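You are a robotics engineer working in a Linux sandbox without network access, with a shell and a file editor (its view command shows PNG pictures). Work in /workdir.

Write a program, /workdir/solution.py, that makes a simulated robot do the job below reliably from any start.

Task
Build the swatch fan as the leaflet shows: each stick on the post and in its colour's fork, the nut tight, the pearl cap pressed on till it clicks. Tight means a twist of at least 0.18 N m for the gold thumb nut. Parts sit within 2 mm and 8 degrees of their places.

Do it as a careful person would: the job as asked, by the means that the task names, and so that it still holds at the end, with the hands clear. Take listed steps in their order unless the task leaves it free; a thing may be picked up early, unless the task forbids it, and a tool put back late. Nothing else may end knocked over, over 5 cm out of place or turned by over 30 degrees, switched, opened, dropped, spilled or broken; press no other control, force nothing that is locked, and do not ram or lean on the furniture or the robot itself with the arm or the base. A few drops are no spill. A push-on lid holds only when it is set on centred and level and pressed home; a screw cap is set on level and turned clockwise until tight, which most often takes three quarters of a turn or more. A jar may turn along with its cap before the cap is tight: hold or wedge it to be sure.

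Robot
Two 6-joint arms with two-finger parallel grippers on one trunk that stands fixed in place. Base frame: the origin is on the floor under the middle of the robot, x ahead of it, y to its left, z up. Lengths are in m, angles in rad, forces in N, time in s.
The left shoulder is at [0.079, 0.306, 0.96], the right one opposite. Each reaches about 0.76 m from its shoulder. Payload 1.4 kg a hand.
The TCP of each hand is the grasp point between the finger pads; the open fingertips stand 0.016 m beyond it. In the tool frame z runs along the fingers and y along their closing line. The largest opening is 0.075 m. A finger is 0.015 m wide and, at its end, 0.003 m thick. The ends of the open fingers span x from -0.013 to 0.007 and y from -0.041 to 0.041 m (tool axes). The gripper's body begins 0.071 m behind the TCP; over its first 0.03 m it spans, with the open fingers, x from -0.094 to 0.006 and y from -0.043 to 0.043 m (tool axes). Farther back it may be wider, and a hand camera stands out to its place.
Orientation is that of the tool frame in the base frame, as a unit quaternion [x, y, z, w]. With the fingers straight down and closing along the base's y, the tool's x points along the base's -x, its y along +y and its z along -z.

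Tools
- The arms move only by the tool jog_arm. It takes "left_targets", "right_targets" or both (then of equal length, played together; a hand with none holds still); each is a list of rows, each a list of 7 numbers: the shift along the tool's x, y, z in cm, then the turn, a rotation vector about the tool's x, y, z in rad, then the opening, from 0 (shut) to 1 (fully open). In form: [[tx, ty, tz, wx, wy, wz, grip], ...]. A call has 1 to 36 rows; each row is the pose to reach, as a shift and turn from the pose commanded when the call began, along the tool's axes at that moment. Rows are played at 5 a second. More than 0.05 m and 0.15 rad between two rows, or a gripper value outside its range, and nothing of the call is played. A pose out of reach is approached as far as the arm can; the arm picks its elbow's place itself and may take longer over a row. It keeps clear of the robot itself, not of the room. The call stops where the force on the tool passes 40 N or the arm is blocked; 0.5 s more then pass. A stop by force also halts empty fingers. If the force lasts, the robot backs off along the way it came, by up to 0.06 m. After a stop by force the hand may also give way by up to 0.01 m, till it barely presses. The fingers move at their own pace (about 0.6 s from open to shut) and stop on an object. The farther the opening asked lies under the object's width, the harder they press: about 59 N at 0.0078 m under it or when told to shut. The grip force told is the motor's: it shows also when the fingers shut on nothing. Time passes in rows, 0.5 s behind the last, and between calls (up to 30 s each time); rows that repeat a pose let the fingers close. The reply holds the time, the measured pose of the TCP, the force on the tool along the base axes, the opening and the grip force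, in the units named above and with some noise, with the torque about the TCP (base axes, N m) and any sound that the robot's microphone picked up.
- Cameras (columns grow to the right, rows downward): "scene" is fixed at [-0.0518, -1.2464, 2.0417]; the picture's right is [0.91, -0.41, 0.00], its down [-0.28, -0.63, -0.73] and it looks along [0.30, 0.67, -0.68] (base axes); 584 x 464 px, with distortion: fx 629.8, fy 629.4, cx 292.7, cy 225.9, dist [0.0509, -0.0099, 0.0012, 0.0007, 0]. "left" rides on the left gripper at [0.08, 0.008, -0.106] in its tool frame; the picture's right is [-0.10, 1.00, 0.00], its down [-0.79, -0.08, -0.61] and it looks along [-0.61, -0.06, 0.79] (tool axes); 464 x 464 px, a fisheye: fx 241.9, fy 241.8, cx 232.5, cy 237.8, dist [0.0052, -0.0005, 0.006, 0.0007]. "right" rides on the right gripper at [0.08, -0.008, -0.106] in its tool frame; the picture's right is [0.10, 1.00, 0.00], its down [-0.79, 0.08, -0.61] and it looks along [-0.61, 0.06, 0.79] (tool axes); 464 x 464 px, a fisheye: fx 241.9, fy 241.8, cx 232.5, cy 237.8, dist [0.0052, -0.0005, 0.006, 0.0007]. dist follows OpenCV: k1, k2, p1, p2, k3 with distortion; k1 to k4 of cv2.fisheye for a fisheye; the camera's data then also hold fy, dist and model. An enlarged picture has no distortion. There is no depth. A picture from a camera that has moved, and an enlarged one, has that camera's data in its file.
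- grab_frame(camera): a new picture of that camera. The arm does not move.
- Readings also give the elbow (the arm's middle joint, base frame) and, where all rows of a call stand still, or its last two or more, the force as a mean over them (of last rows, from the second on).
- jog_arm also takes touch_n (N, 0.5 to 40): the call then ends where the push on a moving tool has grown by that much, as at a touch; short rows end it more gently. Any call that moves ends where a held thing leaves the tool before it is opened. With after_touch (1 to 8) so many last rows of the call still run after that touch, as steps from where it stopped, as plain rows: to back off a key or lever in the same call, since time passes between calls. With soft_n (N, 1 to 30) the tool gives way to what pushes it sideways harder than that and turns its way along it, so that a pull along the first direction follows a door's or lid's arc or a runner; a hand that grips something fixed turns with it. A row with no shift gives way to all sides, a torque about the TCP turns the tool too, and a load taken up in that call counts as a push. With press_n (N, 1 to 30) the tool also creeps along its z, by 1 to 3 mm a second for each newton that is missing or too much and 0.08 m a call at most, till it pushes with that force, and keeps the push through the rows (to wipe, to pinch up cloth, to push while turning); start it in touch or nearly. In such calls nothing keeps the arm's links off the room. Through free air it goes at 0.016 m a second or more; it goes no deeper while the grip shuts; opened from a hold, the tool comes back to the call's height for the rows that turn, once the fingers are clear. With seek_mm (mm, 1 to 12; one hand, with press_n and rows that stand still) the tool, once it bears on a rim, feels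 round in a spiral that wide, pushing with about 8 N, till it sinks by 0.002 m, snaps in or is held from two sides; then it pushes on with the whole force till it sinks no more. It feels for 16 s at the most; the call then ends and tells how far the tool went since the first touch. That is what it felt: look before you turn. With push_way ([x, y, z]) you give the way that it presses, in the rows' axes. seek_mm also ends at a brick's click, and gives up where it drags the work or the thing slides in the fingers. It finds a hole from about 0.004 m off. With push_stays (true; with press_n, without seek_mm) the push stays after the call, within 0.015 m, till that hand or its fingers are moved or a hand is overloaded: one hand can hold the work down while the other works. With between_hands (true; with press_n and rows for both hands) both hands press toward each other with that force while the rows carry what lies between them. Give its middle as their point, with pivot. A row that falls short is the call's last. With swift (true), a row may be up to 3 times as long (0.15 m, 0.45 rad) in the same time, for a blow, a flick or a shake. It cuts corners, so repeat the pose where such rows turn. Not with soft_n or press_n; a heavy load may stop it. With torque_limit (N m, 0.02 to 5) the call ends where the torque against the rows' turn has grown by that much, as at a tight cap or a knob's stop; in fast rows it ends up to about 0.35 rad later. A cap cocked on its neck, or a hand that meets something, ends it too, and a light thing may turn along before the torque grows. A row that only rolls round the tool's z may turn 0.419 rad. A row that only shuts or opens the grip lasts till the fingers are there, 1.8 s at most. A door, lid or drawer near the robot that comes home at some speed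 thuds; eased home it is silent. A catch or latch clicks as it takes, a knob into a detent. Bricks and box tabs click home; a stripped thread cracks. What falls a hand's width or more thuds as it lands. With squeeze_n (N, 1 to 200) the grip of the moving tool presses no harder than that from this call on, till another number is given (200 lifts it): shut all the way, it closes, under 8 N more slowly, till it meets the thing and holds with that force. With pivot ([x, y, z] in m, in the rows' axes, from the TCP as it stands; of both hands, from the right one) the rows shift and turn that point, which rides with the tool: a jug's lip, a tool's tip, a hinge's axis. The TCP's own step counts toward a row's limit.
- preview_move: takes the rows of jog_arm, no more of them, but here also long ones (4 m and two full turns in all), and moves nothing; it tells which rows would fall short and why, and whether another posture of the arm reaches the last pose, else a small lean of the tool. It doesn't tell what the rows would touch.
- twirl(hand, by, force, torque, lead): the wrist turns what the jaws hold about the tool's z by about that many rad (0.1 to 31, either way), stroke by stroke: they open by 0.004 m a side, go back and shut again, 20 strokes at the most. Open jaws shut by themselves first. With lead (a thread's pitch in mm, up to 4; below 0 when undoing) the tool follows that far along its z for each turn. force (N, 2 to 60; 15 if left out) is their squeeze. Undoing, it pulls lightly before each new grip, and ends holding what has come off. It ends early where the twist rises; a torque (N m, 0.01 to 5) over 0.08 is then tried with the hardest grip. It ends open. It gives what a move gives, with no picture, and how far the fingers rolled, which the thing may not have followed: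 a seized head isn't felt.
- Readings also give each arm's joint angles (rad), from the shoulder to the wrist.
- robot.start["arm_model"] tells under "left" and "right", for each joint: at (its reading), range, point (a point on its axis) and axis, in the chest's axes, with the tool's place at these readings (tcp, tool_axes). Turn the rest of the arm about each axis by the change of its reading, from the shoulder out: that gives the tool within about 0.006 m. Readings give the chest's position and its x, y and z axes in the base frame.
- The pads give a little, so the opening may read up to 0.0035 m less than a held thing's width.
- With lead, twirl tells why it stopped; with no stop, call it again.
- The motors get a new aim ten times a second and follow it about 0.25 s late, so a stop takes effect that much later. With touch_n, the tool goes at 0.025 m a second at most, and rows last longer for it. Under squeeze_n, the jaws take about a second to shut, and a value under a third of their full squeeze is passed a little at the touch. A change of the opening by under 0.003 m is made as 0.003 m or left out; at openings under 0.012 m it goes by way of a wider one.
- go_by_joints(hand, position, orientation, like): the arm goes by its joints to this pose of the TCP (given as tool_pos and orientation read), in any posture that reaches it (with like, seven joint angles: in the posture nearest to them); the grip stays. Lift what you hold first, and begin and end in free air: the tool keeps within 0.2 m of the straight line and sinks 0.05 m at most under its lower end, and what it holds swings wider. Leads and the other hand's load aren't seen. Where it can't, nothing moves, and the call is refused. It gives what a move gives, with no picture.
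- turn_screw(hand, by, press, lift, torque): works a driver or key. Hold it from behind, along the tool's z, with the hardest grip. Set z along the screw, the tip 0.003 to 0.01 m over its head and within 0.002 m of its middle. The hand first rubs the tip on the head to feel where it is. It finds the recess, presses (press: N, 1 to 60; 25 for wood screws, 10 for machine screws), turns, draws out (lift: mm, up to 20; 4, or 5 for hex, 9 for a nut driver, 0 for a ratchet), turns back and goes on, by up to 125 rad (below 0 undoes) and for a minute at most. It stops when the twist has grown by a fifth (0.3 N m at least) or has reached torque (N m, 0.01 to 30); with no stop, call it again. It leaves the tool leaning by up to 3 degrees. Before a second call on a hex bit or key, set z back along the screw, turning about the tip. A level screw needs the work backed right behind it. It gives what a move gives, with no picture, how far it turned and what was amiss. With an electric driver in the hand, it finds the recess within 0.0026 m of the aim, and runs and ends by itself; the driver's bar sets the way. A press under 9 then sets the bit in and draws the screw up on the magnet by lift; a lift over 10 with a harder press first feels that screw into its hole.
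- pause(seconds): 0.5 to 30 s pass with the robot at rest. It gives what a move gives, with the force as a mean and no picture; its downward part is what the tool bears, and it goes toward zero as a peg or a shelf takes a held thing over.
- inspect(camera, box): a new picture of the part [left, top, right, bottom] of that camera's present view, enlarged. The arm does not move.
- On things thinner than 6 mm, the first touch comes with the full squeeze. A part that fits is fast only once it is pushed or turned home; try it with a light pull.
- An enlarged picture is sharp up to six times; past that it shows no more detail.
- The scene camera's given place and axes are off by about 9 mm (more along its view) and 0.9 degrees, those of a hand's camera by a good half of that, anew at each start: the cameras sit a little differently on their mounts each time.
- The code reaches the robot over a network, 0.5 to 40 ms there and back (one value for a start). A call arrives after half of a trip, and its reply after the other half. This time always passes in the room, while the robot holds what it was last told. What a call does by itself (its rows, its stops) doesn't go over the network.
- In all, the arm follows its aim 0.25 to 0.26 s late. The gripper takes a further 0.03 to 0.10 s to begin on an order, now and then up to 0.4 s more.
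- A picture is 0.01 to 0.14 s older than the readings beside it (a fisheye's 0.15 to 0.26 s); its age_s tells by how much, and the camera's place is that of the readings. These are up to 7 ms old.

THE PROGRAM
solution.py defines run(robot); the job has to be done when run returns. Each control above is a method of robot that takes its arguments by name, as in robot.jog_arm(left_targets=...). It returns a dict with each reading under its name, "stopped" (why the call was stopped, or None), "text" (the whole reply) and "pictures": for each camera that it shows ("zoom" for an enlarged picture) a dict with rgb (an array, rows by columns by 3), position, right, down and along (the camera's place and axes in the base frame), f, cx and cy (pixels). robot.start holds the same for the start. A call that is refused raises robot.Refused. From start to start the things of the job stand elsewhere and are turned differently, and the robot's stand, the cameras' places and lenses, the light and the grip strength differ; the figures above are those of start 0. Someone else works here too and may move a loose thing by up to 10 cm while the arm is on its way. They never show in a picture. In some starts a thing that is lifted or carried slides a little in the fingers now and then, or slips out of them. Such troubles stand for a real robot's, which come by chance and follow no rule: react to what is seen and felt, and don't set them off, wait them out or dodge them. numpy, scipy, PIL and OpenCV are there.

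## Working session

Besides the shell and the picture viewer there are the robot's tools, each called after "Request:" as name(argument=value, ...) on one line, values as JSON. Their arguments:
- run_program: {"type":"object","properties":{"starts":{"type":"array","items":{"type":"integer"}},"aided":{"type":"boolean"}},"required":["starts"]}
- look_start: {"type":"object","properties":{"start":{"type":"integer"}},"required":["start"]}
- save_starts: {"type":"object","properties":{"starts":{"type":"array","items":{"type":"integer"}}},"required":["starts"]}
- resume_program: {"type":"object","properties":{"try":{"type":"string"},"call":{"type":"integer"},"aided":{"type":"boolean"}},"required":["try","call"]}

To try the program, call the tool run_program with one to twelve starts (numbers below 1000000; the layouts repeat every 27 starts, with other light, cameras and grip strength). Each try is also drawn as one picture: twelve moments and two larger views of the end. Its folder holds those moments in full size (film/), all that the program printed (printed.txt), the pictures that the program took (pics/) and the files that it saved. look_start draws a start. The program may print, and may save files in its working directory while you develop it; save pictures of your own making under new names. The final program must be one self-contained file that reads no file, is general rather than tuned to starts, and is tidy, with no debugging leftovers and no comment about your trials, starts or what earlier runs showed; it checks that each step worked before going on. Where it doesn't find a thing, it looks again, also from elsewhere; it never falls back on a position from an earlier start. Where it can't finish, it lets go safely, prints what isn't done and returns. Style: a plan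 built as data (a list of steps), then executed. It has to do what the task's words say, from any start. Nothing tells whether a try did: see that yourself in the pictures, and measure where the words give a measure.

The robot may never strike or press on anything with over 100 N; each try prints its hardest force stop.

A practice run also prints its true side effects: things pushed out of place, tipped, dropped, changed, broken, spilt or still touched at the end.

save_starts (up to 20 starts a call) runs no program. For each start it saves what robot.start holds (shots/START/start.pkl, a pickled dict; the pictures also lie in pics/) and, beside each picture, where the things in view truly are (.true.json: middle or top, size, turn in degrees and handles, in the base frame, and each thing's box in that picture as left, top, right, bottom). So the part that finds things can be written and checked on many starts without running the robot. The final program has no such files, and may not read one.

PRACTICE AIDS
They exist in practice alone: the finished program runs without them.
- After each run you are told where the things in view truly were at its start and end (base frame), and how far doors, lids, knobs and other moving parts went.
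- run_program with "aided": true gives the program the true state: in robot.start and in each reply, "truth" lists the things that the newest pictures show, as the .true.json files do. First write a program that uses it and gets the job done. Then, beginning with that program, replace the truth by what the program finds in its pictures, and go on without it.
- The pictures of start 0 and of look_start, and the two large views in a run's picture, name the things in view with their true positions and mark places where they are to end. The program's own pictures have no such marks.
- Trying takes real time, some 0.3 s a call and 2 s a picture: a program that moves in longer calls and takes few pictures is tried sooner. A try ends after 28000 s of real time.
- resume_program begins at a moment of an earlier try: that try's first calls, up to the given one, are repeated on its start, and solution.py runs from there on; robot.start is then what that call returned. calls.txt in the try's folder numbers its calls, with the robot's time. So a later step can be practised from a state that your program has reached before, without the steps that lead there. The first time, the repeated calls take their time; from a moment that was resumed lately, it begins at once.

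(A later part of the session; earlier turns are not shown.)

```bash
cd /workdir; grep -n -v "^\[[0-9/]*\] *\(feel\|wring\|stroke\)" runs/029_start113/out.txt | sed -n '/DONE put on the hub/,/DONE put on the thumb/p' | sed 's/np.float64//g' | cut -c1-160 | head -100
```

```text
263:[489/172] DONE put on the hub cover
264:[492/174]   spot thumb nut [ 448.  -232.   752.5] 0.9186 0.8472 True
265:[496/176]   measured thumb nut [ 448.64 -229.96  748.78] tilt [50, 50] [(0.92), (0.93)]
266:[496/176]   grip right yaw 349 pitch 0 cost 2.145 footing [0.62] headroom 0.07128
267:[498/177]   at part 0.8185 [ -1.82   0.47 -32.36] depth 0.6589
268:[500/178]   at part 0.9118 [-0.69  0.74 -3.13] depth 1.133
269:[502/179]   at part 0.9605 [-0.6   0.54 -3.2 ] depth 0.945
270:[504/180]   at part 0.8977 [-0.63 -0.26 -3.24] depth 0.7214
271:[509/182]   measured thumb nut [ 448.73 -229.86  748.62] tilt [50, 49] [(0.93), (0.88)]
272:[509/182]   grip right yaw 369 pitch 0 cost 2.663 footing [0.65] headroom 0.07112
273:[511/183]   at part 0.8355 [ -1.94   0.98 -34.06] depth 0.8514
274:[513/184]   at part 0.8644 [-0.76 -0.22 -3.88] depth 1.145
275:[515/185]   at part 0.8475 [-0.98 -0.49 -3.31] depth 0.5733
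276:[517/186]   at part 0.888 [-0.97 -0.33 -3.92] depth 1.001
277:[522/188]   measured thumb nut [ 448.63 -230.37  748.54] tilt [49, 49] [(0.92), (0.87)]
278:[522/188]   grip right yaw 348 pitch 0 cost 3.606 footing [0.63] headroom 0.07104
279:[524/189]   at part 0.8339 [ -1.68   0.42 -32.66] depth 0.8691
280:[526/190]   at part 0.9329 [-1.57 -0.49 -3.66] depth 1.188
281:[528/191]   at part 0.9094 [-1.59 -0.5  -3.59] depth 1.224
282:[530/192]   at part 0.8866 [-1.46 -0.33 -3.61] depth 1.121
283:[535/194]   measured thumb nut [ 448.31 -230.    749.04] tilt [49, 50] [(0.94), (0.89)]
284:[535/194]   grip right yaw 368 pitch 0 cost 4.137 footing [0.64] headroom 0.07154
285:[537/195]   at part 0.8474 [  0.09   1.24 -31.37] depth 0.8031
286:[539/196]   at part 0.8814 [ 0.9   0.58 -3.28] depth 1.435
287:[541/197]   at part 0.8748 [ 0.61  0.34 -3.05] depth 0.8178
288:[543/198]   at part 0.9066 [ 0.59  0.35 -3.18] depth 0.988
289:[548/200]   measured thumb nut [ 448.42 -230.12  748.51] tilt [48, 48] [(0.92), (0.89)]
290:[548/200]   grip right yaw 348 pitch 0 cost 5.005 footing [0.61] headroom 0.07101
291:[550/201]   at part 0.8673 [ -0.74   0.68 -30.28] depth 0.7713
292:[552/202]   at part 0.805 [ 0.28  0.8  -3.  ] depth 1.029
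293:[554/203]   at part 0.8116 [ 0.25  0.44 -3.34] depth -0.5423
294:[556/204]   at part 0.7486 [ 0.18  0.47 -3.29] depth 0.8965
295:[561/206]   measured thumb nut [ 448.62 -230.23  748.15] tilt [47, 48] [(0.92), (0.89)]
296:[561/206]   grip right yaw 368 pitch 0 cost 5.569 footing [0.63] headroom 0.07065
297:[563/207]   at part 0.7781 [  0.03   0.42 -29.14] depth 1.053
298:[565/208]   at part 0.8816 [-0.22  0.38 -4.24] depth 1.323
299:[567/209]   at part 0.8763 [-0.41  0.39 -3.62] depth 0.8283
300:[569/210]   at part 0.9158 [-0.28  0.61 -3.82] depth 1.457
301:[574/212]   measured thumb nut [ 448.8  -230.2   748.26] tilt [47, 48] [(0.94), (0.84)]
302:[574/212]   grip right yaw 348 pitch 0 cost 6.47 footing [0.62] headroom 0.07076
303:[576/213]   at part 0.9031 [ -0.79   0.34 -29.56] depth 0.9645
304:[578/214]   at part 0.8406 [-0.98  0.41 -3.47] depth -0.4136
305:[580/215]   at part 0.6812 [-1.38  0.34 -3.52] depth 0.02587
306:[582/216]   at part 0.8261 [-1.    0.3  -3.26] depth -0.4664
307:[587/218]   measured thumb nut [ 448.27 -230.12  748.31] tilt [46, 46] [(0.96), (0.81)]
308:[587/218]   grip right yaw 368 pitch 0 cost 7.054 footing [0.65] headroom 0.07081
309:[589/219]   at part 0.8258 [ -0.82   1.81 -27.4 ] depth 0.8927
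310:[591/220]   at part 0.9158 [-0.64  1.23 -3.85] depth 1.346
311:[593/221]   at part 0.9474 [-0.39  1.   -3.69] depth 1.205
312:[595/222]   at part 0.9026 [-0.83  0.92 -3.21] depth 0.9642
313:[600/224]   measured thumb nut [ 448.5  -229.98  748.31] tilt [46, 46] [(0.98), (0.82)]
314:[600/224]   grip right yaw 369 pitch 0 cost 8.037 footing [0.65] headroom 0.07081
315:[602/225]   at part 0.8386 [ -0.99   0.75 -26.67] depth 0.6937
316:[604/226]   at part 0.8834 [ 0.44 -0.14 -3.36] depth 1.059
317:[606/227]   at part 0.9243 [ 0.52 -0.19 -3.45] depth 1.415
318:[608/228]   at part 0.8834 [ 0.03 -0.26 -3.52] depth 0.9651
319:[609/228] TROUBLE the thumb nut could not be picked up
320:[613/230]     stand 0.8 [440.89   1.63 740.57] -38.31
321:[614/231]   on post thumb nut 0.1208 height 60.67 [ 1.35 -1.34 60.45] 0.1816
322:[618/233]   measured thumb nut [ 447.6  -230.43  749.32] tilt [45, 46] [(0.82), (0.94)]
323:[618/233]   grip right yaw 348 pitch 0 cost 1.837 footing [0.53] headroom 0.07182
324:[620/234]   at part 0.8008 [  0.54   1.13 -27.08] depth 0.6279
325:[622/235]   at part 0.7681 [-0.23  0.8  -2.1 ] depth -0.01143
326:[624/236]   at part 0.7246 [-0.35  0.52 -2.36] depth -0.9886
327:[626/237]   at part 0.8406 [-0.14  0.67 -2.14] depth 0.1333
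328:[627/237]   width 0.0252
329:[629/238]     held 0.8202 [ 1.01  0.55 14.48] [ 0.7  -0.12 -0.71] was [ 0.28  0.   14.64]
330:[629/238]   stand up at [ 403.14 -418.03  760.99] pitch -30 tilt 16.63 cost 0.3361 headroom 0.03548
331:[639/240]   measured thumb nut [ 403.2  -414.7   744.81] tilt [1, 1] [(0.99), (0.91)]
332:[639/240]   grip right yaw -84 pitch 0 cost 0.4185 footing [0.21] headroom 0.08831
333:[641/241]   at part 0.8617 [  0.54  -0.14 -26.41] depth 0.1647
334:[643/242]   at part 0.839 [-0.2  -1.62  0.21] depth 0.3686
335:[645/243]   at part 0.8767 [-0.24 -1.58  0.27] depth 0.2906
336:[647/244]   at part 0.8579 [-0.31 -1.59  0.42] depth 0.2384
337:[648/244]   width 0.0248
338:[650/245]     held 0.8174 [-1.37  0.62 11.78] [ 0.01  0.01 -1.  ] was [-1.56  0.   12.08]
339:[653/246]     held 0.9046 [-1.13  0.67 11.49] [ 0.01  0.   -1.  ] was [-1.54  0.64 12.04]
340:[654/247]     stand 0.79 [438.7    0.06 741.28] -38.18
341:[656/248]     stand 0.81 [437.72   1.61 741.43] -38.08
342:[657/249]     held 0.8684 [-1.09  0.68 11.5 ] [ 0.01  0.   -1.  ] was [-1.51  0.71 12.06]
343:[659/250]     stand 0.79 [438.     2.61 741.32] -37.97
344:[659/250]   landed [ 3.67  4.48 75.05] [4.2 0.8 3.3]
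345:[661/251]     stand 0.81 [438.31   1.05 741.36] -38.07
346:[662/252]     held 0.8684 [-0.59  0.7  11.02] [ 0.  0. -1.] was [-0.84  0.66 11.13]
347:[664/253]     stand 0.79 [438.94   0.59 740.85] -38.13
348:[664/253]   landed [ 0.07  3.47 76.07] [1.6 0.9 3.9]
355:[671/254]     stand 0.83 [439.55   0.06 741.65] -38.28
356:[672/254]   nut at [ 0.12  1.42 55.58]
357:[678/255]     stand 0.81 [440.99   1.16 740.59] -38.32
358:[679/256]   on post thumb nut 0.84 height 56.98 [ 0.7   0.68 55.8 ] 0.508
359:[679/256] DONE put on the thumb nut
```

```bash
cd /workdir; grep -n -v "^\[[0-9/]*\] *\(feel\|wring\|stroke\)" runs/029_start124/out.txt | sed -n '/DONE look over/,/DONE put on the hub/p' | sed 's/np.float64//g' | cut -c1-160 | head -130
```

```text
204:[369/127] DONE look over the table
205:[372/129]   spot hub cover [ 378. -206.  750.] 0.8192 0.6266 True
206:[376/131]   measured hub cover [ 382.29 -204.33  747.02] tilt [19, 20] [(0.9), (0.88)]
207:[376/131]   grip right yaw 84 pitch 0 cost 0.8942 footing [0.35] headroom 0.04552
208:[378/132]   at part 0.9861 [ -1.51   1.4  -32.99] depth 1.543
209:[380/133]   at part 0.9873 [-2.03  0.72 -5.19] depth 1.562
210:[382/134]   at part 0.9876 [-2.08  0.78 -5.4 ] depth 1.673
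211:[384/135]   at part 0.979 [-1.91  0.85 -5.33] depth 1.663
212:[389/137]   measured hub cover [ 382.2  -204.86  748.17] tilt [19, 20] [(0.88), (0.87)]
213:[389/137]   grip right yaw 284 pitch 0 cost 1.805 footing [0.49] headroom 0.06367
214:[391/138]   at part 0.9194 [ -1.6   -0.16 -31.72] depth -1.025
215:[393/139]   at part 0.89 [-2.62 -0.23 -4.59] depth -0.7068
216:[395/140]   at part 0.8817 [-2.66 -0.35 -4.36] depth -0.8704
217:[397/141]   at part 0.8917 [-2.79 -0.36 -4.15] depth -0.9346
218:[402/143]   measured hub cover [ 382.26 -203.96  747.53] tilt [19, 20] [(0.91), (0.89)]
219:[402/143]   grip right yaw 264 pitch 0 cost 2.362 footing [0.34] headroom 0.06303
220:[404/144]   at part 0.7715 [ -1.34  -1.46 -31.43] depth -1.016
221:[406/145]   at part 0.9737 [-2.18 -1.51 -4.24] depth -0.7389
222:[408/146]   at part 0.9478 [-2.34 -1.45 -4.45] depth -0.6252
223:[410/147]   at part 0.9612 [-2.26 -1.71 -4.49] depth -0.422
224:[415/149]   measured hub cover [ 382.39 -204.04  747.46] tilt [19, 20] [(0.91), (0.89)]
225:[415/149]   grip right yaw 284 pitch 0 cost 3.272 footing [0.48] headroom 0.06296
226:[417/150]   at part 0.9085 [ -2.05  -0.24 -29.04] depth -0.8241
227:[419/151]   at part 0.9053 [-2.23 -0.03 -4.73] depth -0.5482
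228:[421/152]   at part 0.8533 [-1.92  0.29 -4.59] depth -0.9371
229:[423/153]   at part 0.8948 [-2.39  0.02 -4.63] depth -0.7716
230:[428/155]   measured hub cover [ 382.58 -203.81  747.33] tilt [18, 20] [(0.9), (0.89)]
231:[428/155]   grip right yaw 84 pitch 0 cost 3.853 footing [0.34] headroom 0.04583
232:[430/156]   at part 0.9856 [ -1.58   1.47 -29.53] depth 1.15
233:[432/157]   at part 0.9875 [-0.84  1.16 -4.73] depth 1.037
234:[434/158]   at part 0.9876 [-0.82  1.54 -4.67] depth 1.045
235:[436/159]   at part 0.9875 [-0.92  1.4  -4.57] depth 0.9361
236:[441/161]   measured hub cover [ 382.46 -204.42  748.46] tilt [19, 20] [(0.89), (0.88)]
237:[441/161]   grip right yaw 284 pitch 0 cost 4.734 footing [0.47] headroom 0.06396
238:[443/162]   at part 0.8963 [ -0.74   0.63 -29.48] depth -1.514
239:[445/163]   at part 0.8167 [-0.73  0.11 -3.48] depth -0.1158
240:[447/164]   at part 0.8493 [-0.85  0.29 -3.38] depth -0.2282
241:[449/165]   at part 0.8635 [-1.12  0.15 -3.63] depth -1.296
242:[454/167]   measured hub cover [ 382.86 -203.19  747.92] tilt [18, 19] [(0.89), (0.88)]
243:[454/167]   grip right yaw 84 pitch 0 cost 5.337 footing [0.33] headroom 0.04642
244:[456/168]   at part 0.9725 [ -0.2    0.3  -28.06] depth 0.5524
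245:[458/169]   at part 0.987 [ 0.89  0.45 -4.29] depth 0.5028
246:[460/170]   at part 0.9733 [ 0.7   0.62 -4.2 ] depth 0.4836
247:[462/171]   at part 0.9876 [ 0.68  0.48 -4.28] depth 0.2893
248:[467/173]   measured hub cover [ 382.78 -204.06  748.33] tilt [18, 19] [(0.89), (0.87)]
249:[467/173]   grip right yaw 283 pitch 0 cost 6.214 footing [0.45] headroom 0.06383
250:[469/174]   at part 0.9125 [ -1.32   0.98 -26.37] depth -1.366
251:[471/175]   at part 0.7828 [-0.88  1.11 -3.48] depth -0.1639
252:[473/176]   at part 0.8258 [-1.22  1.36 -3.54] depth -1.462
253:[475/177]   at part 0.8107 [-1.    1.13 -3.7 ] depth -1.025
254:[480/179]   measured hub cover [ 383.06 -202.98  747.34] tilt [18, 19] [(0.88), (0.9)]
255:[480/179]   grip right yaw 264 pitch 0 cost 6.753 footing [0.32] headroom 0.06284
256:[482/180]   at part 0.6882 [ -1.47  -1.28 -26.57] depth -0.7429
257:[484/181]   at part 0.9478 [-1.14  0.1  -4.2 ] depth -0.9497
258:[486/182]   at part 0.9483 [-1.13 -0.13 -4.11] depth -0.9171
259:[488/183]   at part 0.987 [-1.38 -0.21 -3.97] depth -0.7638
260:[489/183] TROUBLE the hub cover could not be picked up
261:[493/185]     stand 0.83 [376.01  -0.31 740.44] -73.23
262:[494/186]   on post hub cover 0.2061 height 60.74 [ 0.14  1.11 59.66] 0.226
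263:[498/188]   measured hub cover [ 383.1  -203.55  747.89] tilt [19, 19] [(0.9), (0.88)]
264:[498/188]   grip right yaw 83 pitch 0 cost 0.9086 footing [0.32] headroom 0.04639
265:[500/189]   at part 0.9788 [  0.71   1.94 -24.77] depth 0.7938
266:[502/190]   at part 0.9991 [ 1.3   1.62 -3.76] depth 0.1216
267:[504/191]   at part 0.9952 [ 0.9   1.83 -3.85] depth -0.01449
268:[506/192]   at part 0.9991 [ 1.02  2.   -3.98] depth 0.02572
269:[511/194]   measured hub cover [ 382.75 -203.59  748.34] tilt [19, 19] [(0.97), (0.78)]
270:[511/194]   grip right yaw 103 pitch 0 cost 2.015 footing [0.47] headroom 0.04684
271:[513/195]   at part 0.9883 [ -0.82   1.95 -25.48] depth 0.0481
272:[515/196]   at part 0.9876 [ 0.08  1.92 -3.69] depth -0.2543
273:[517/197]   at part 0.9876 [ 0.29  1.7  -3.69] depth -0.4459
274:[519/198]   at part 0.979 [-0.2   1.84 -3.72] depth -0.3553
275:[524/200]   measured hub cover [ 380.72 -203.92  748.17] tilt [19, 19] [(0.88), (0.88)]
276:[524/200]   grip right yaw 83 pitch 0 cost 2.283 footing [0.28] headroom 0.04667
277:[526/201]   at part 0.9788 [  0.15   2.79 -23.95] depth 0.1874
278:[528/202]   at part 0.9976 [ 0.92  2.28 -3.37] depth -0.4057
279:[530/203]   at part 0.9893 [ 0.6   2.47 -3.41] depth -0.3559
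280:[532/204]   at part 0.9966 [ 0.6   2.42 -3.35] depth -0.4517
281:[537/206]   measured hub cover [ 381.44 -203.82  748.03] tilt [17, 19] [(0.89), (0.84)]
282:[537/206]   grip right yaw 284 pitch 0 cost 3.125 footing [0.38] headroom 0.06353
283:[539/207]   at part 0.9167 [ -0.91   2.66 -22.45] depth -0.8148
284:[541/208]   at part 0.8677 [-0.28  2.29 -3.31] depth -1.341
285:[543/209]   at part 0.8894 [-0.29  2.2  -3.18] depth -1.233
286:[545/210]   at part 0.8278 [-0.23  1.83 -3.4 ] depth -0.2114
287:[550/212]   measured hub cover [ 379.84 -202.22  747.28] tilt [16, 18] [(0.96), (0.84)]
288:[550/212]   grip right yaw 264 pitch 0 cost 3.846 footing [0.28] headroom 0.06278
289:[552/213]   at part 0.9036 [ -1.35   1.08 -22.96] depth -0.6127
290:[554/214]   at part 0.9145 [-1.26  1.79 -3.57] depth -0.166
291:[556/215]   at part 0.9276 [-1.33  1.37 -3.68] depth 0.03994
292:[558/216]   at part 0.9739 [-1.37  1.78 -3.88] depth -0.9172
293:[563/218]   measured hub cover [ 379.55 -200.96  747.16] tilt [19, 18] [(0.95), (0.83)]
294:[563/218]   grip right yaw 81 pitch 0 cost 4.619 footing [0.26] headroom 0.04566
295:[565/219]   at part 0.9659 [  1.79   1.48 -20.93] depth 0.9691
296:[567/220]   at part 0.9753 [ 2.54  1.19 -4.09] depth 0.1009
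297:[569/221]   at part 0.9629 [ 1.95  1.43 -4.16] depth 0.05378
298:[571/222]   at part 0.9728 [ 2.05  1.51 -4.24] depth -0.01822
299:[576/224]   measured hub cover [ 377.98 -200.72  746.87] tilt [18, 18] [(0.92), (0.84)]
300:[576/224]   grip right yaw 283 pitch 0 cost 4.752 footing [0.34] headroom 0.06237
301:[578/225]   at part 0.8636 [ -0.6    1.38 -21.17] depth -0.6513
302:[580/226]   at part 0.9147 [-0.35 -3.04  2.55] depth 0.2073
303:[582/227]   at part 0.906 [-0.55 -3.11  2.47] depth 0.9058
304:[584/228]   at part 0.9264 [-0.15 -3.12  2.75] depth 0.2523
305:[589/230]   measured hub cover [ 377.85 -200.75  746.91] tilt [16, 17] [(0.89), (0.85)]
306:[589/230]   grip right yaw 284 pitch 0 cost 5.637 footing [0.32] headroom 0.06241
307:[591/231]   at part 0.9167 [  0.08   2.25 -22.74] depth -0.6069
308:[593/232]   at part 0.9078 [-1.   -2.78  2.5 ] depth 0.1553
309:[595/233]   at part 0.9084 [-0.99 -2.63  2.37] depth 0.3692
310:[597/234]   at part 0.8917 [-0.91 -2.42  2.65] depth 0.03332
311:[602/236]   measured hub cover [ 377.53 -200.18  747.2 ] tilt [16, 17] [(0.97), (0.99)]
312:[602/236]   grip right yaw 84 pitch 0 cost 6.581 footing [0.22] headroom 0.0457
313:[604/237]   at part 0.9913 [  0.35   4.08 -24.49] depth 0.5891
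314:[606/238]   at part 1 [ 0.25  3.54 -4.33] depth 0.1597
315:[608/239]   at part 1 [-0.03  3.7  -4.24] depth 0.2075
316:[610/240]   at part 0.9916 [-0.03  3.85 -4.35] depth 0.197
317:[611/240] TROUBLE the hub cover could not be picked up
318:[617/242]     stand 0.83 [376.59  -1.12 739.9 ] -73.48
319:[618/243]   on post hub cover 0.1899 height 60.86 [-1.04 -1.24 62.85] 0.09923
320:[622/245]   measured hub cover [ 377.78 -200.9   748.05] tilt [15, 17] [(0.93), (0.87)]
321:[622/245]   grip right yaw 273 pitch 0 cost 0.4636 footing [0.22] headroom 0.06355
322:[624/246]   at part 0.8301 [ -1.2    5.75 -23.61] depth -1.717
323:[626/247]   at part 0.8976 [-2.    1.39  3.68] depth -0.9201
324:[628/248]   at part 0.8822 [-1.88  0.98  3.27] depth 0.08572
325:[630/249]   at part 0.9104 [-2.09  0.81  3.22] depth -0.3988
326:[635/251]   measured hub cover [ 377.26 -199.75  746.97] tilt [17, 17] [(0.94), (0.89)]
327:[635/251]   grip right yaw 92 pitch 0 cost 1.369 footing [0.18] headroom 0.04547
328:[637/252]   at part 0.9875 [ -1.83   2.43 -27.54] depth 1.023
329:[639/253]   at part 0.9411 [0.74 4.11 1.76] depth 1.216
330:[641/254]   at part 0.9461 [0.43 3.64 1.92] depth 0.9767
331:[643/255]   at part 0.9224 [-0.09  4.16  1.56] depth 1.531
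332:[648/257]   measured hub cover [ 378.3  -200.16  746.4 ] tilt [15, 17] [(0.94), (0.97)]
333:[648/257]   grip right yaw 263 pitch 0 cost 2.158 footing [0.17] headroom 0.0619
```

```bash
cd /workdir; cat src/20_arm.py
```

```text
# ---------------------------------------------------------------- arms

FULL_OPENING = 75 * MM
TIP = 16 * MM
TRAVEL = TABLE + 112 * MM
FINGERTIP = np.array([(-3, 0, 16), (7, 0, 16)]) * MM
HAND = np.vstack([grid([-94, -45, 6], [-43, 0, 43], [-71, -101]), grid([45, 80, 98], [-22, 22], [-88, -124])]) * MM
SHAKE = np.array([0.006, 0.013, -0.013, 0.013, 0.013, 0.013])


class Arm:
    """One arm with its hand and camera.  Poses given and taken are true ones.

    errors holds what calibration finds: six joint offsets, the sag of four
    joints per metre of lever, and the twist of the camera on its mount.
    """

    def __init__(self, robot, side):
        self.robot, self.side = robot, side
        self.sign = 1 if side == "left" else -1
        self.chain = Chain(robot.start, side)
        self.errors = np.zeros(16)
        self.bias = np.zeros(6)
        self.opening = FULL_OPENING
        self.take(robot.start)
        self.aim = self.joints
        self.given_mount = inv(self.chain.forward(self.joints)[0]) @ given_pose(robot.start["pictures"][side])
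        self.mount = self.given_mount
        self.mount_weight = np.diag(1 / np.repeat([5 * MM, 0.5 * DEG], 3))
        self.gain = np.ones(3)
        self.heard = ""
        self.parked = self.adrift = False

    def take(self, reply):
        self.reply = reply
        place = reply[self.side + "_tool_pos"]
        angles = np.array(reply[self.side + "_joint angles"])[Chain.MOVING]
        self.joints = self.chain.inverse(frame(self.chain.forward(angles)[0][:3, :3], place))[0]
        self.width = reply[self.side + "_gripper_width"]
        self.force = np.array(reply[self.side + "_ft_force"])
        self.twist = reply[self.side + "_wrist_torque"][2]

    def offsets(self, joints, errors):
        pose, jacobian = self.chain.forward(joints)
        middle = pose[..., :3, :3] @ [-0.04, 0, -0.1]
        lever = jacobian[..., 2, :] + np.cross(np.swapaxes(jacobian[..., 3:, :], -1, -2), middle[..., None, :])[..., 2]
        return errors[:6] + np.r_[0, errors[6:10], 0] * (lever - [0, 0.35, -0.3, 0, 0, 0])

    def tool_at(self, joints, errors=None):
        errors = self.errors if errors is None else errors
        return self.chain.forward(joints + self.offsets(joints, errors))[0]

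    def camera_on_tool(self, errors=None):
        return twist((self.errors if errors is None else errors)[10:]) @ self.mount

    @property
    def pose(self):
        return self.tool_at(self.joints)

    @property
    def aimed(self):
        return self.tool_at(self.aim - self.bias)

    def solve(self, goals):
        """Motor angles for the goals, and the room left to the joints and the trunk (negative: out of reach)."""
        joints, found = self.chain.inverse(goals)
        joints = joints - self.offsets(joints - self.offsets(joints, self.errors), self.errors)
        trunk = np.interp(goals[..., 2, 3] - self.chain.points[0, 2], [-0.16, 0.01], [0.122, 0.078])
        clear = carry(goals, HAND)[..., 0].min(-1) - self.chain.points[0, 0] - trunk
        return joints, np.where(found, np.minimum(self.chain.room(joints), 10 * clear), -1.0)

    def room(self, goals):
        return self.solve(goals)[1]

    def yaws(self, place):
        """The widest run of yaws with which the upright hand reaches a place and the air over it."""
        yaws = self.chain.bearing(place) + span(112, 4) * DEG
        poses = downward(place, yaws)
        runs = ndimage.label((self.room(poses) > 0.04) & (self.room(raised(poses, 35 * MM)) > 0.02))[0]
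        return yaws[runs == 1 + np.bincount(runs, minlength=2)[1:].argmax()]

    def play(self, path, opening=None, **options):
        """Plays a path of motor angles.  Returns why it was stopped, or None."""
        self.parked = False
        self.opening = self.opening if opening is None else opening
        grip = float(np.clip(self.opening / FULL_OPENING, 0, 1))
        for first in range(0, len(path), 36):
            part = np.array(path[first:first + 36])
            steps = untwist(inv(self.chain.forward(self.aim)[0]) @ self.chain.forward(part)[0])
            rows = [row + [grip] for row in (steps * np.repeat([100, 1], 3)).tolist()]
            self.take(self.robot.jog_arm(**{self.side + "_targets": rows}, **options))
            self.aim = part[-1]
            self.heard += str(self.reply.get("heard", ""))
            stopped = self.reply["stopped"] or ("out of reach" if "out of reach" in self.reply["text"] else None)
            if stopped:
                self.anchor()
                return stopped
        return None

    def anchor(self):
        """Rows count from the last command, which a stop leaves unknown; this commands the present pose."""
        self.aim = self.joints
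        pose = self.chain.forward(self.aim)[0]
        try:
            self.take(self.robot.go_by_joints(
                hand=self.side, position=pose[:3, 3].tolist(), like=list(self.reply[self.side + "_joint angles"]),
                orientation=Rotation.from_matrix(pose[:3, :3]).as_quat().tolist()))
            self.adrift = False
        except self.robot.Refused:
            self.adrift = True

    def follow(self, goals):
        joints, room = self.solve(goals)
        if room.min() < -0.08:
            raise Trouble(f"the {self.side} arm does not reach there")
        return list(joints + self.bias)

    def line(self, goal, step=25 * MM, start=None):
        """The path along a straight line."""
        start = self.aimed if start is None else start
        way = gap(start, goal)
        count = int(max(norm(way[:3]) / step, norm(way[3:]) / min(0.12, 12 * step))) + 1
        parts = np.arange(1, count + 1)[:, None] / count * way
        return self.follow(frame(rot(parts[:, 3:]) @ start[:3, :3], start[:3, 3] + parts[:, :3]))

    def arc(self, goal):
        """The path on which all joints move evenly."""
        end = self.follow(goal[None])[0]
        poses = self.chain.forward(np.linspace(self.aim, end, 21))[0]
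        steps = gap(poses[:-1], poses[1:])
        count = int(20 * max(norm(steps[:, :3]).max() / 0.04, norm(steps[:, 3:]).max() / 0.135)) + 1
        return list(np.linspace(self.aim, end, count + 1)[1:])

    @staticmethod
    def calmed(path):
        """The path with a dying tremble at its end, which works the joints' friction off."""
        return path + [path[-1] + SHAKE * (1 - k / 8) * (-1) ** k for k in range(8)] + [path[-1]]

    def go(self, path, opening=None):
        """Plays a path no faster than the elbow and its neighbours can follow."""
        paced = [joints for start, end in zip([self.aim] + path, path)
                 for joints in np.linspace(start, end, int(np.abs(end - start)[:5].max() / 0.11) + 2)[1:]]
        stopped = self.play(paced, opening)
        if stopped:
            raise Trouble(f"the {self.side} arm was stopped: {stopped}")

    def move(self, goal, opening=None, step=25 * MM):
        path = self.line(goal, step)
        self.go(path + path[-1:], opening)

    def ease(self, goal, opening=None, step=4 * MM):
        """Moves toward the goal, trembling at the end; what is in the way is pressed lightly."""
        self.go(self.calmed(self.line(goal, step)), opening)

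    def settle(self, goal, opening=None, step=12 * MM):
        """Moves to a goal in free air precisely, and learns from what it misses by."""
        self.ease(goal, opening, step)
        missed = np.clip(self.aim - self.bias - self.joints, -0.01, 0.01)
        self.bias = np.clip(self.bias + 0.25 * missed, -0.03, 0.03)

    def grope(self, path, strength=1.0):
        """Plays a path with a steady tremble, so that what the hand holds slides and finds its way."""
        self.go([joints + strength * SHAKE * (-1) ** k for k, joints in enumerate(path)] + path[-1:])

    def rub(self, goal, way):
        """Moves to the goal and to and fro along the way, so that a ring that bears on a rim slips over it."""
        swings = np.array([0.5, 1, 1, 0.5, 0, -0.5, -1, -1, -0.5, 0])
        self.grope(self.line(goal, 3 * MM) + self.follow(frame(np.eye(3), np.outer(swings, way)) @ goal), 0.5)

    def insist(self, place):
        """Brings a loaded hand to the place, by aiming as far past it as the load calls for."""
        for _ in range(9):
            way = place - self.pose[:3, 3]
            if norm(way) < 2.5 * MM or norm(self.aimed[:3, 3] - place) > 45 * MM:
                return
            self.move(shift(*unit(way) * min(1.3 * norm(way), 8 * MM)) @ self.aimed, step=4 * MM)

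    def above(self, pose):
        """The pose at travelling height, drawn in or pushed out as far as the arm's reach calls for."""
        ways = np.outer([0, -8, 8, -16, 16, -25, 25, -40, -60], MM * heading(self.chain.bearing(pose[:3, 3])))
        poses = frame(np.eye(3), ways) @ raised(pose, max(TRAVEL - pose[2, 3], 0))
        return poses[np.argmax(self.room(poses) > 0.01)]

    def rise(self):
        """Up to travelling height, straight for as long as the arm can."""
        start = self.aimed
        if start[2, 3] < TRAVEL - 4 * MM:
            tops = frame(np.eye(3), np.outer(np.linspace(1, 0, 11), (0, 0, TRAVEL - start[2, 3]))) @ start
            top = tops[np.argmax(self.room(tops) > 0)]
            self.go(self.line(top) + self.line(self.above(top), start=top))

    def travel(self, goal, opening=None):
        """Up, over everything on the table, and down to the goal."""
        self.rise()
        if self.adrift:
            self.anchor()
        over = self.above(goal)
        path = self.arc(over) + self.line(goal, start=over)
        self.go(path + 2 * path[-1:], opening)

    def park(self):
        if not self.parked:
            self.travel(downward((0.27, 0.42 * self.sign, TABLE + 0.19), 0.3 * self.sign))
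            self.parked = True

    def grip(self, opening):
        self.go([self.aim] * 3, opening)

    def look(self, at=None, size=None):
        """A picture; with a place and a size, an enlarged one of that much around it."""
        if at is None:
            return View(self.robot.grab_frame(camera=self.side)["pictures"][self.side], self)
        lens = Lens(self.robot.start["pictures"][self.side])
        point = carry(inv(self.pose @ self.camera_on_tool()), at)
        half = np.clip(lens.focal[0] * size / 2 / norm(point), 39, 150)
        middle = np.clip(lens.project(point), half, lens.size - half)
        box = [int(v) for v in np.r_[middle - half, middle + half]]
        return View(self.robot.inspect(camera=self.side, box=box)["pictures"]["zoom"], self)


Sighting = namedtuple("Sighting", "arm joints seen weight key")


class Calibration:
    """Fits both arms' errors to sightings of things that lie level at a known height."""

    SPREAD = np.r_[np.full(6, 2.5 * DEG), np.full(4, 0.1)]
    PLAY = np.repeat([0.5 * MM, 0.1 * DEG], 3)

    def __init__(self, arms):
        self.arms, self.sightings, self.places = arms, [], {}

    def add(self, view, fit, key, height):
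        """Sightings with the same key show a thing that has not moved in between."""
        spread = inv(fit.information + np.eye(6)) + np.diag(self.PLAY ** 2)
        weight = np.linalg.cholesky(inv(spread)).T
        self.sightings.append(Sighting(view.arm, view.joints, inv(view.camera) @ fit.pose, weight, key))
        self.places.setdefault(key, levelled(fit.pose, height))

    def misfit(self, arm, sightings, errors):
        joints, seen, weight = (np.array([s[i] for s in sightings]) for i in (1, 2, 3))
        places = np.array([self.places[s.key] for s in sightings])
        off = untwist(inv(places) @ arm.tool_at(joints, errors) @ arm.camera_on_tool(errors) @ seen)
        return np.einsum("nij,nj->ni", weight, off)

    def solve(self, rounds=3):
        keys = {key: 32 + 3 * i for i, key in enumerate(self.places)}
        size = 32 + 3 * len(keys)
        for done in range(rounds):
            normal, slope = np.eye(size), np.zeros(size)
            for first, arm in zip((0, 16), self.arms):
                own = slice(first, first + 16)
                prior = np.diag(np.r_[1 / self.SPREAD, np.zeros(6)])
                prior[10:, 10:] = arm.mount_weight
                normal[own, own] += prior.T @ prior
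                slope[own] += prior.T @ prior @ arm.errors
                mine = [s for s in self.sightings if s.arm is arm]
                if not mine:
                    continue
                misfit = self.misfit(arm, mine, arm.errors)
                rates = np.stack([self.misfit(arm, mine, arm.errors + nudge) - misfit
                                  for nudge in 1e-6 * np.eye(16)], -1) * 1e6
                for sighting, off, rate in zip(mine, misfit, rates):
                    columns = np.r_[first:first + 16, keys[sighting.key]:keys[sighting.key] + 3]
                    rate = np.hstack([rate, -sighting.weight[:, [0, 1, 5]]])
                    trust = 1 / (1 + off @ off / 16) if done else 1.0
                    normal[np.ix_(columns, columns)] += trust * rate.T @ rate
                    slope[columns] += trust * rate.T @ off
            step = -np.linalg.solve(normal, slope)
            for first, arm in zip((0, 16), self.arms):
                arm.errors = arm.errors + step[first:first + 16]
            for key, first in keys.items():
                self.places[key] = self.places[key] @ turn("z", step[first + 2], (*step[first:first + 2], 0))
```

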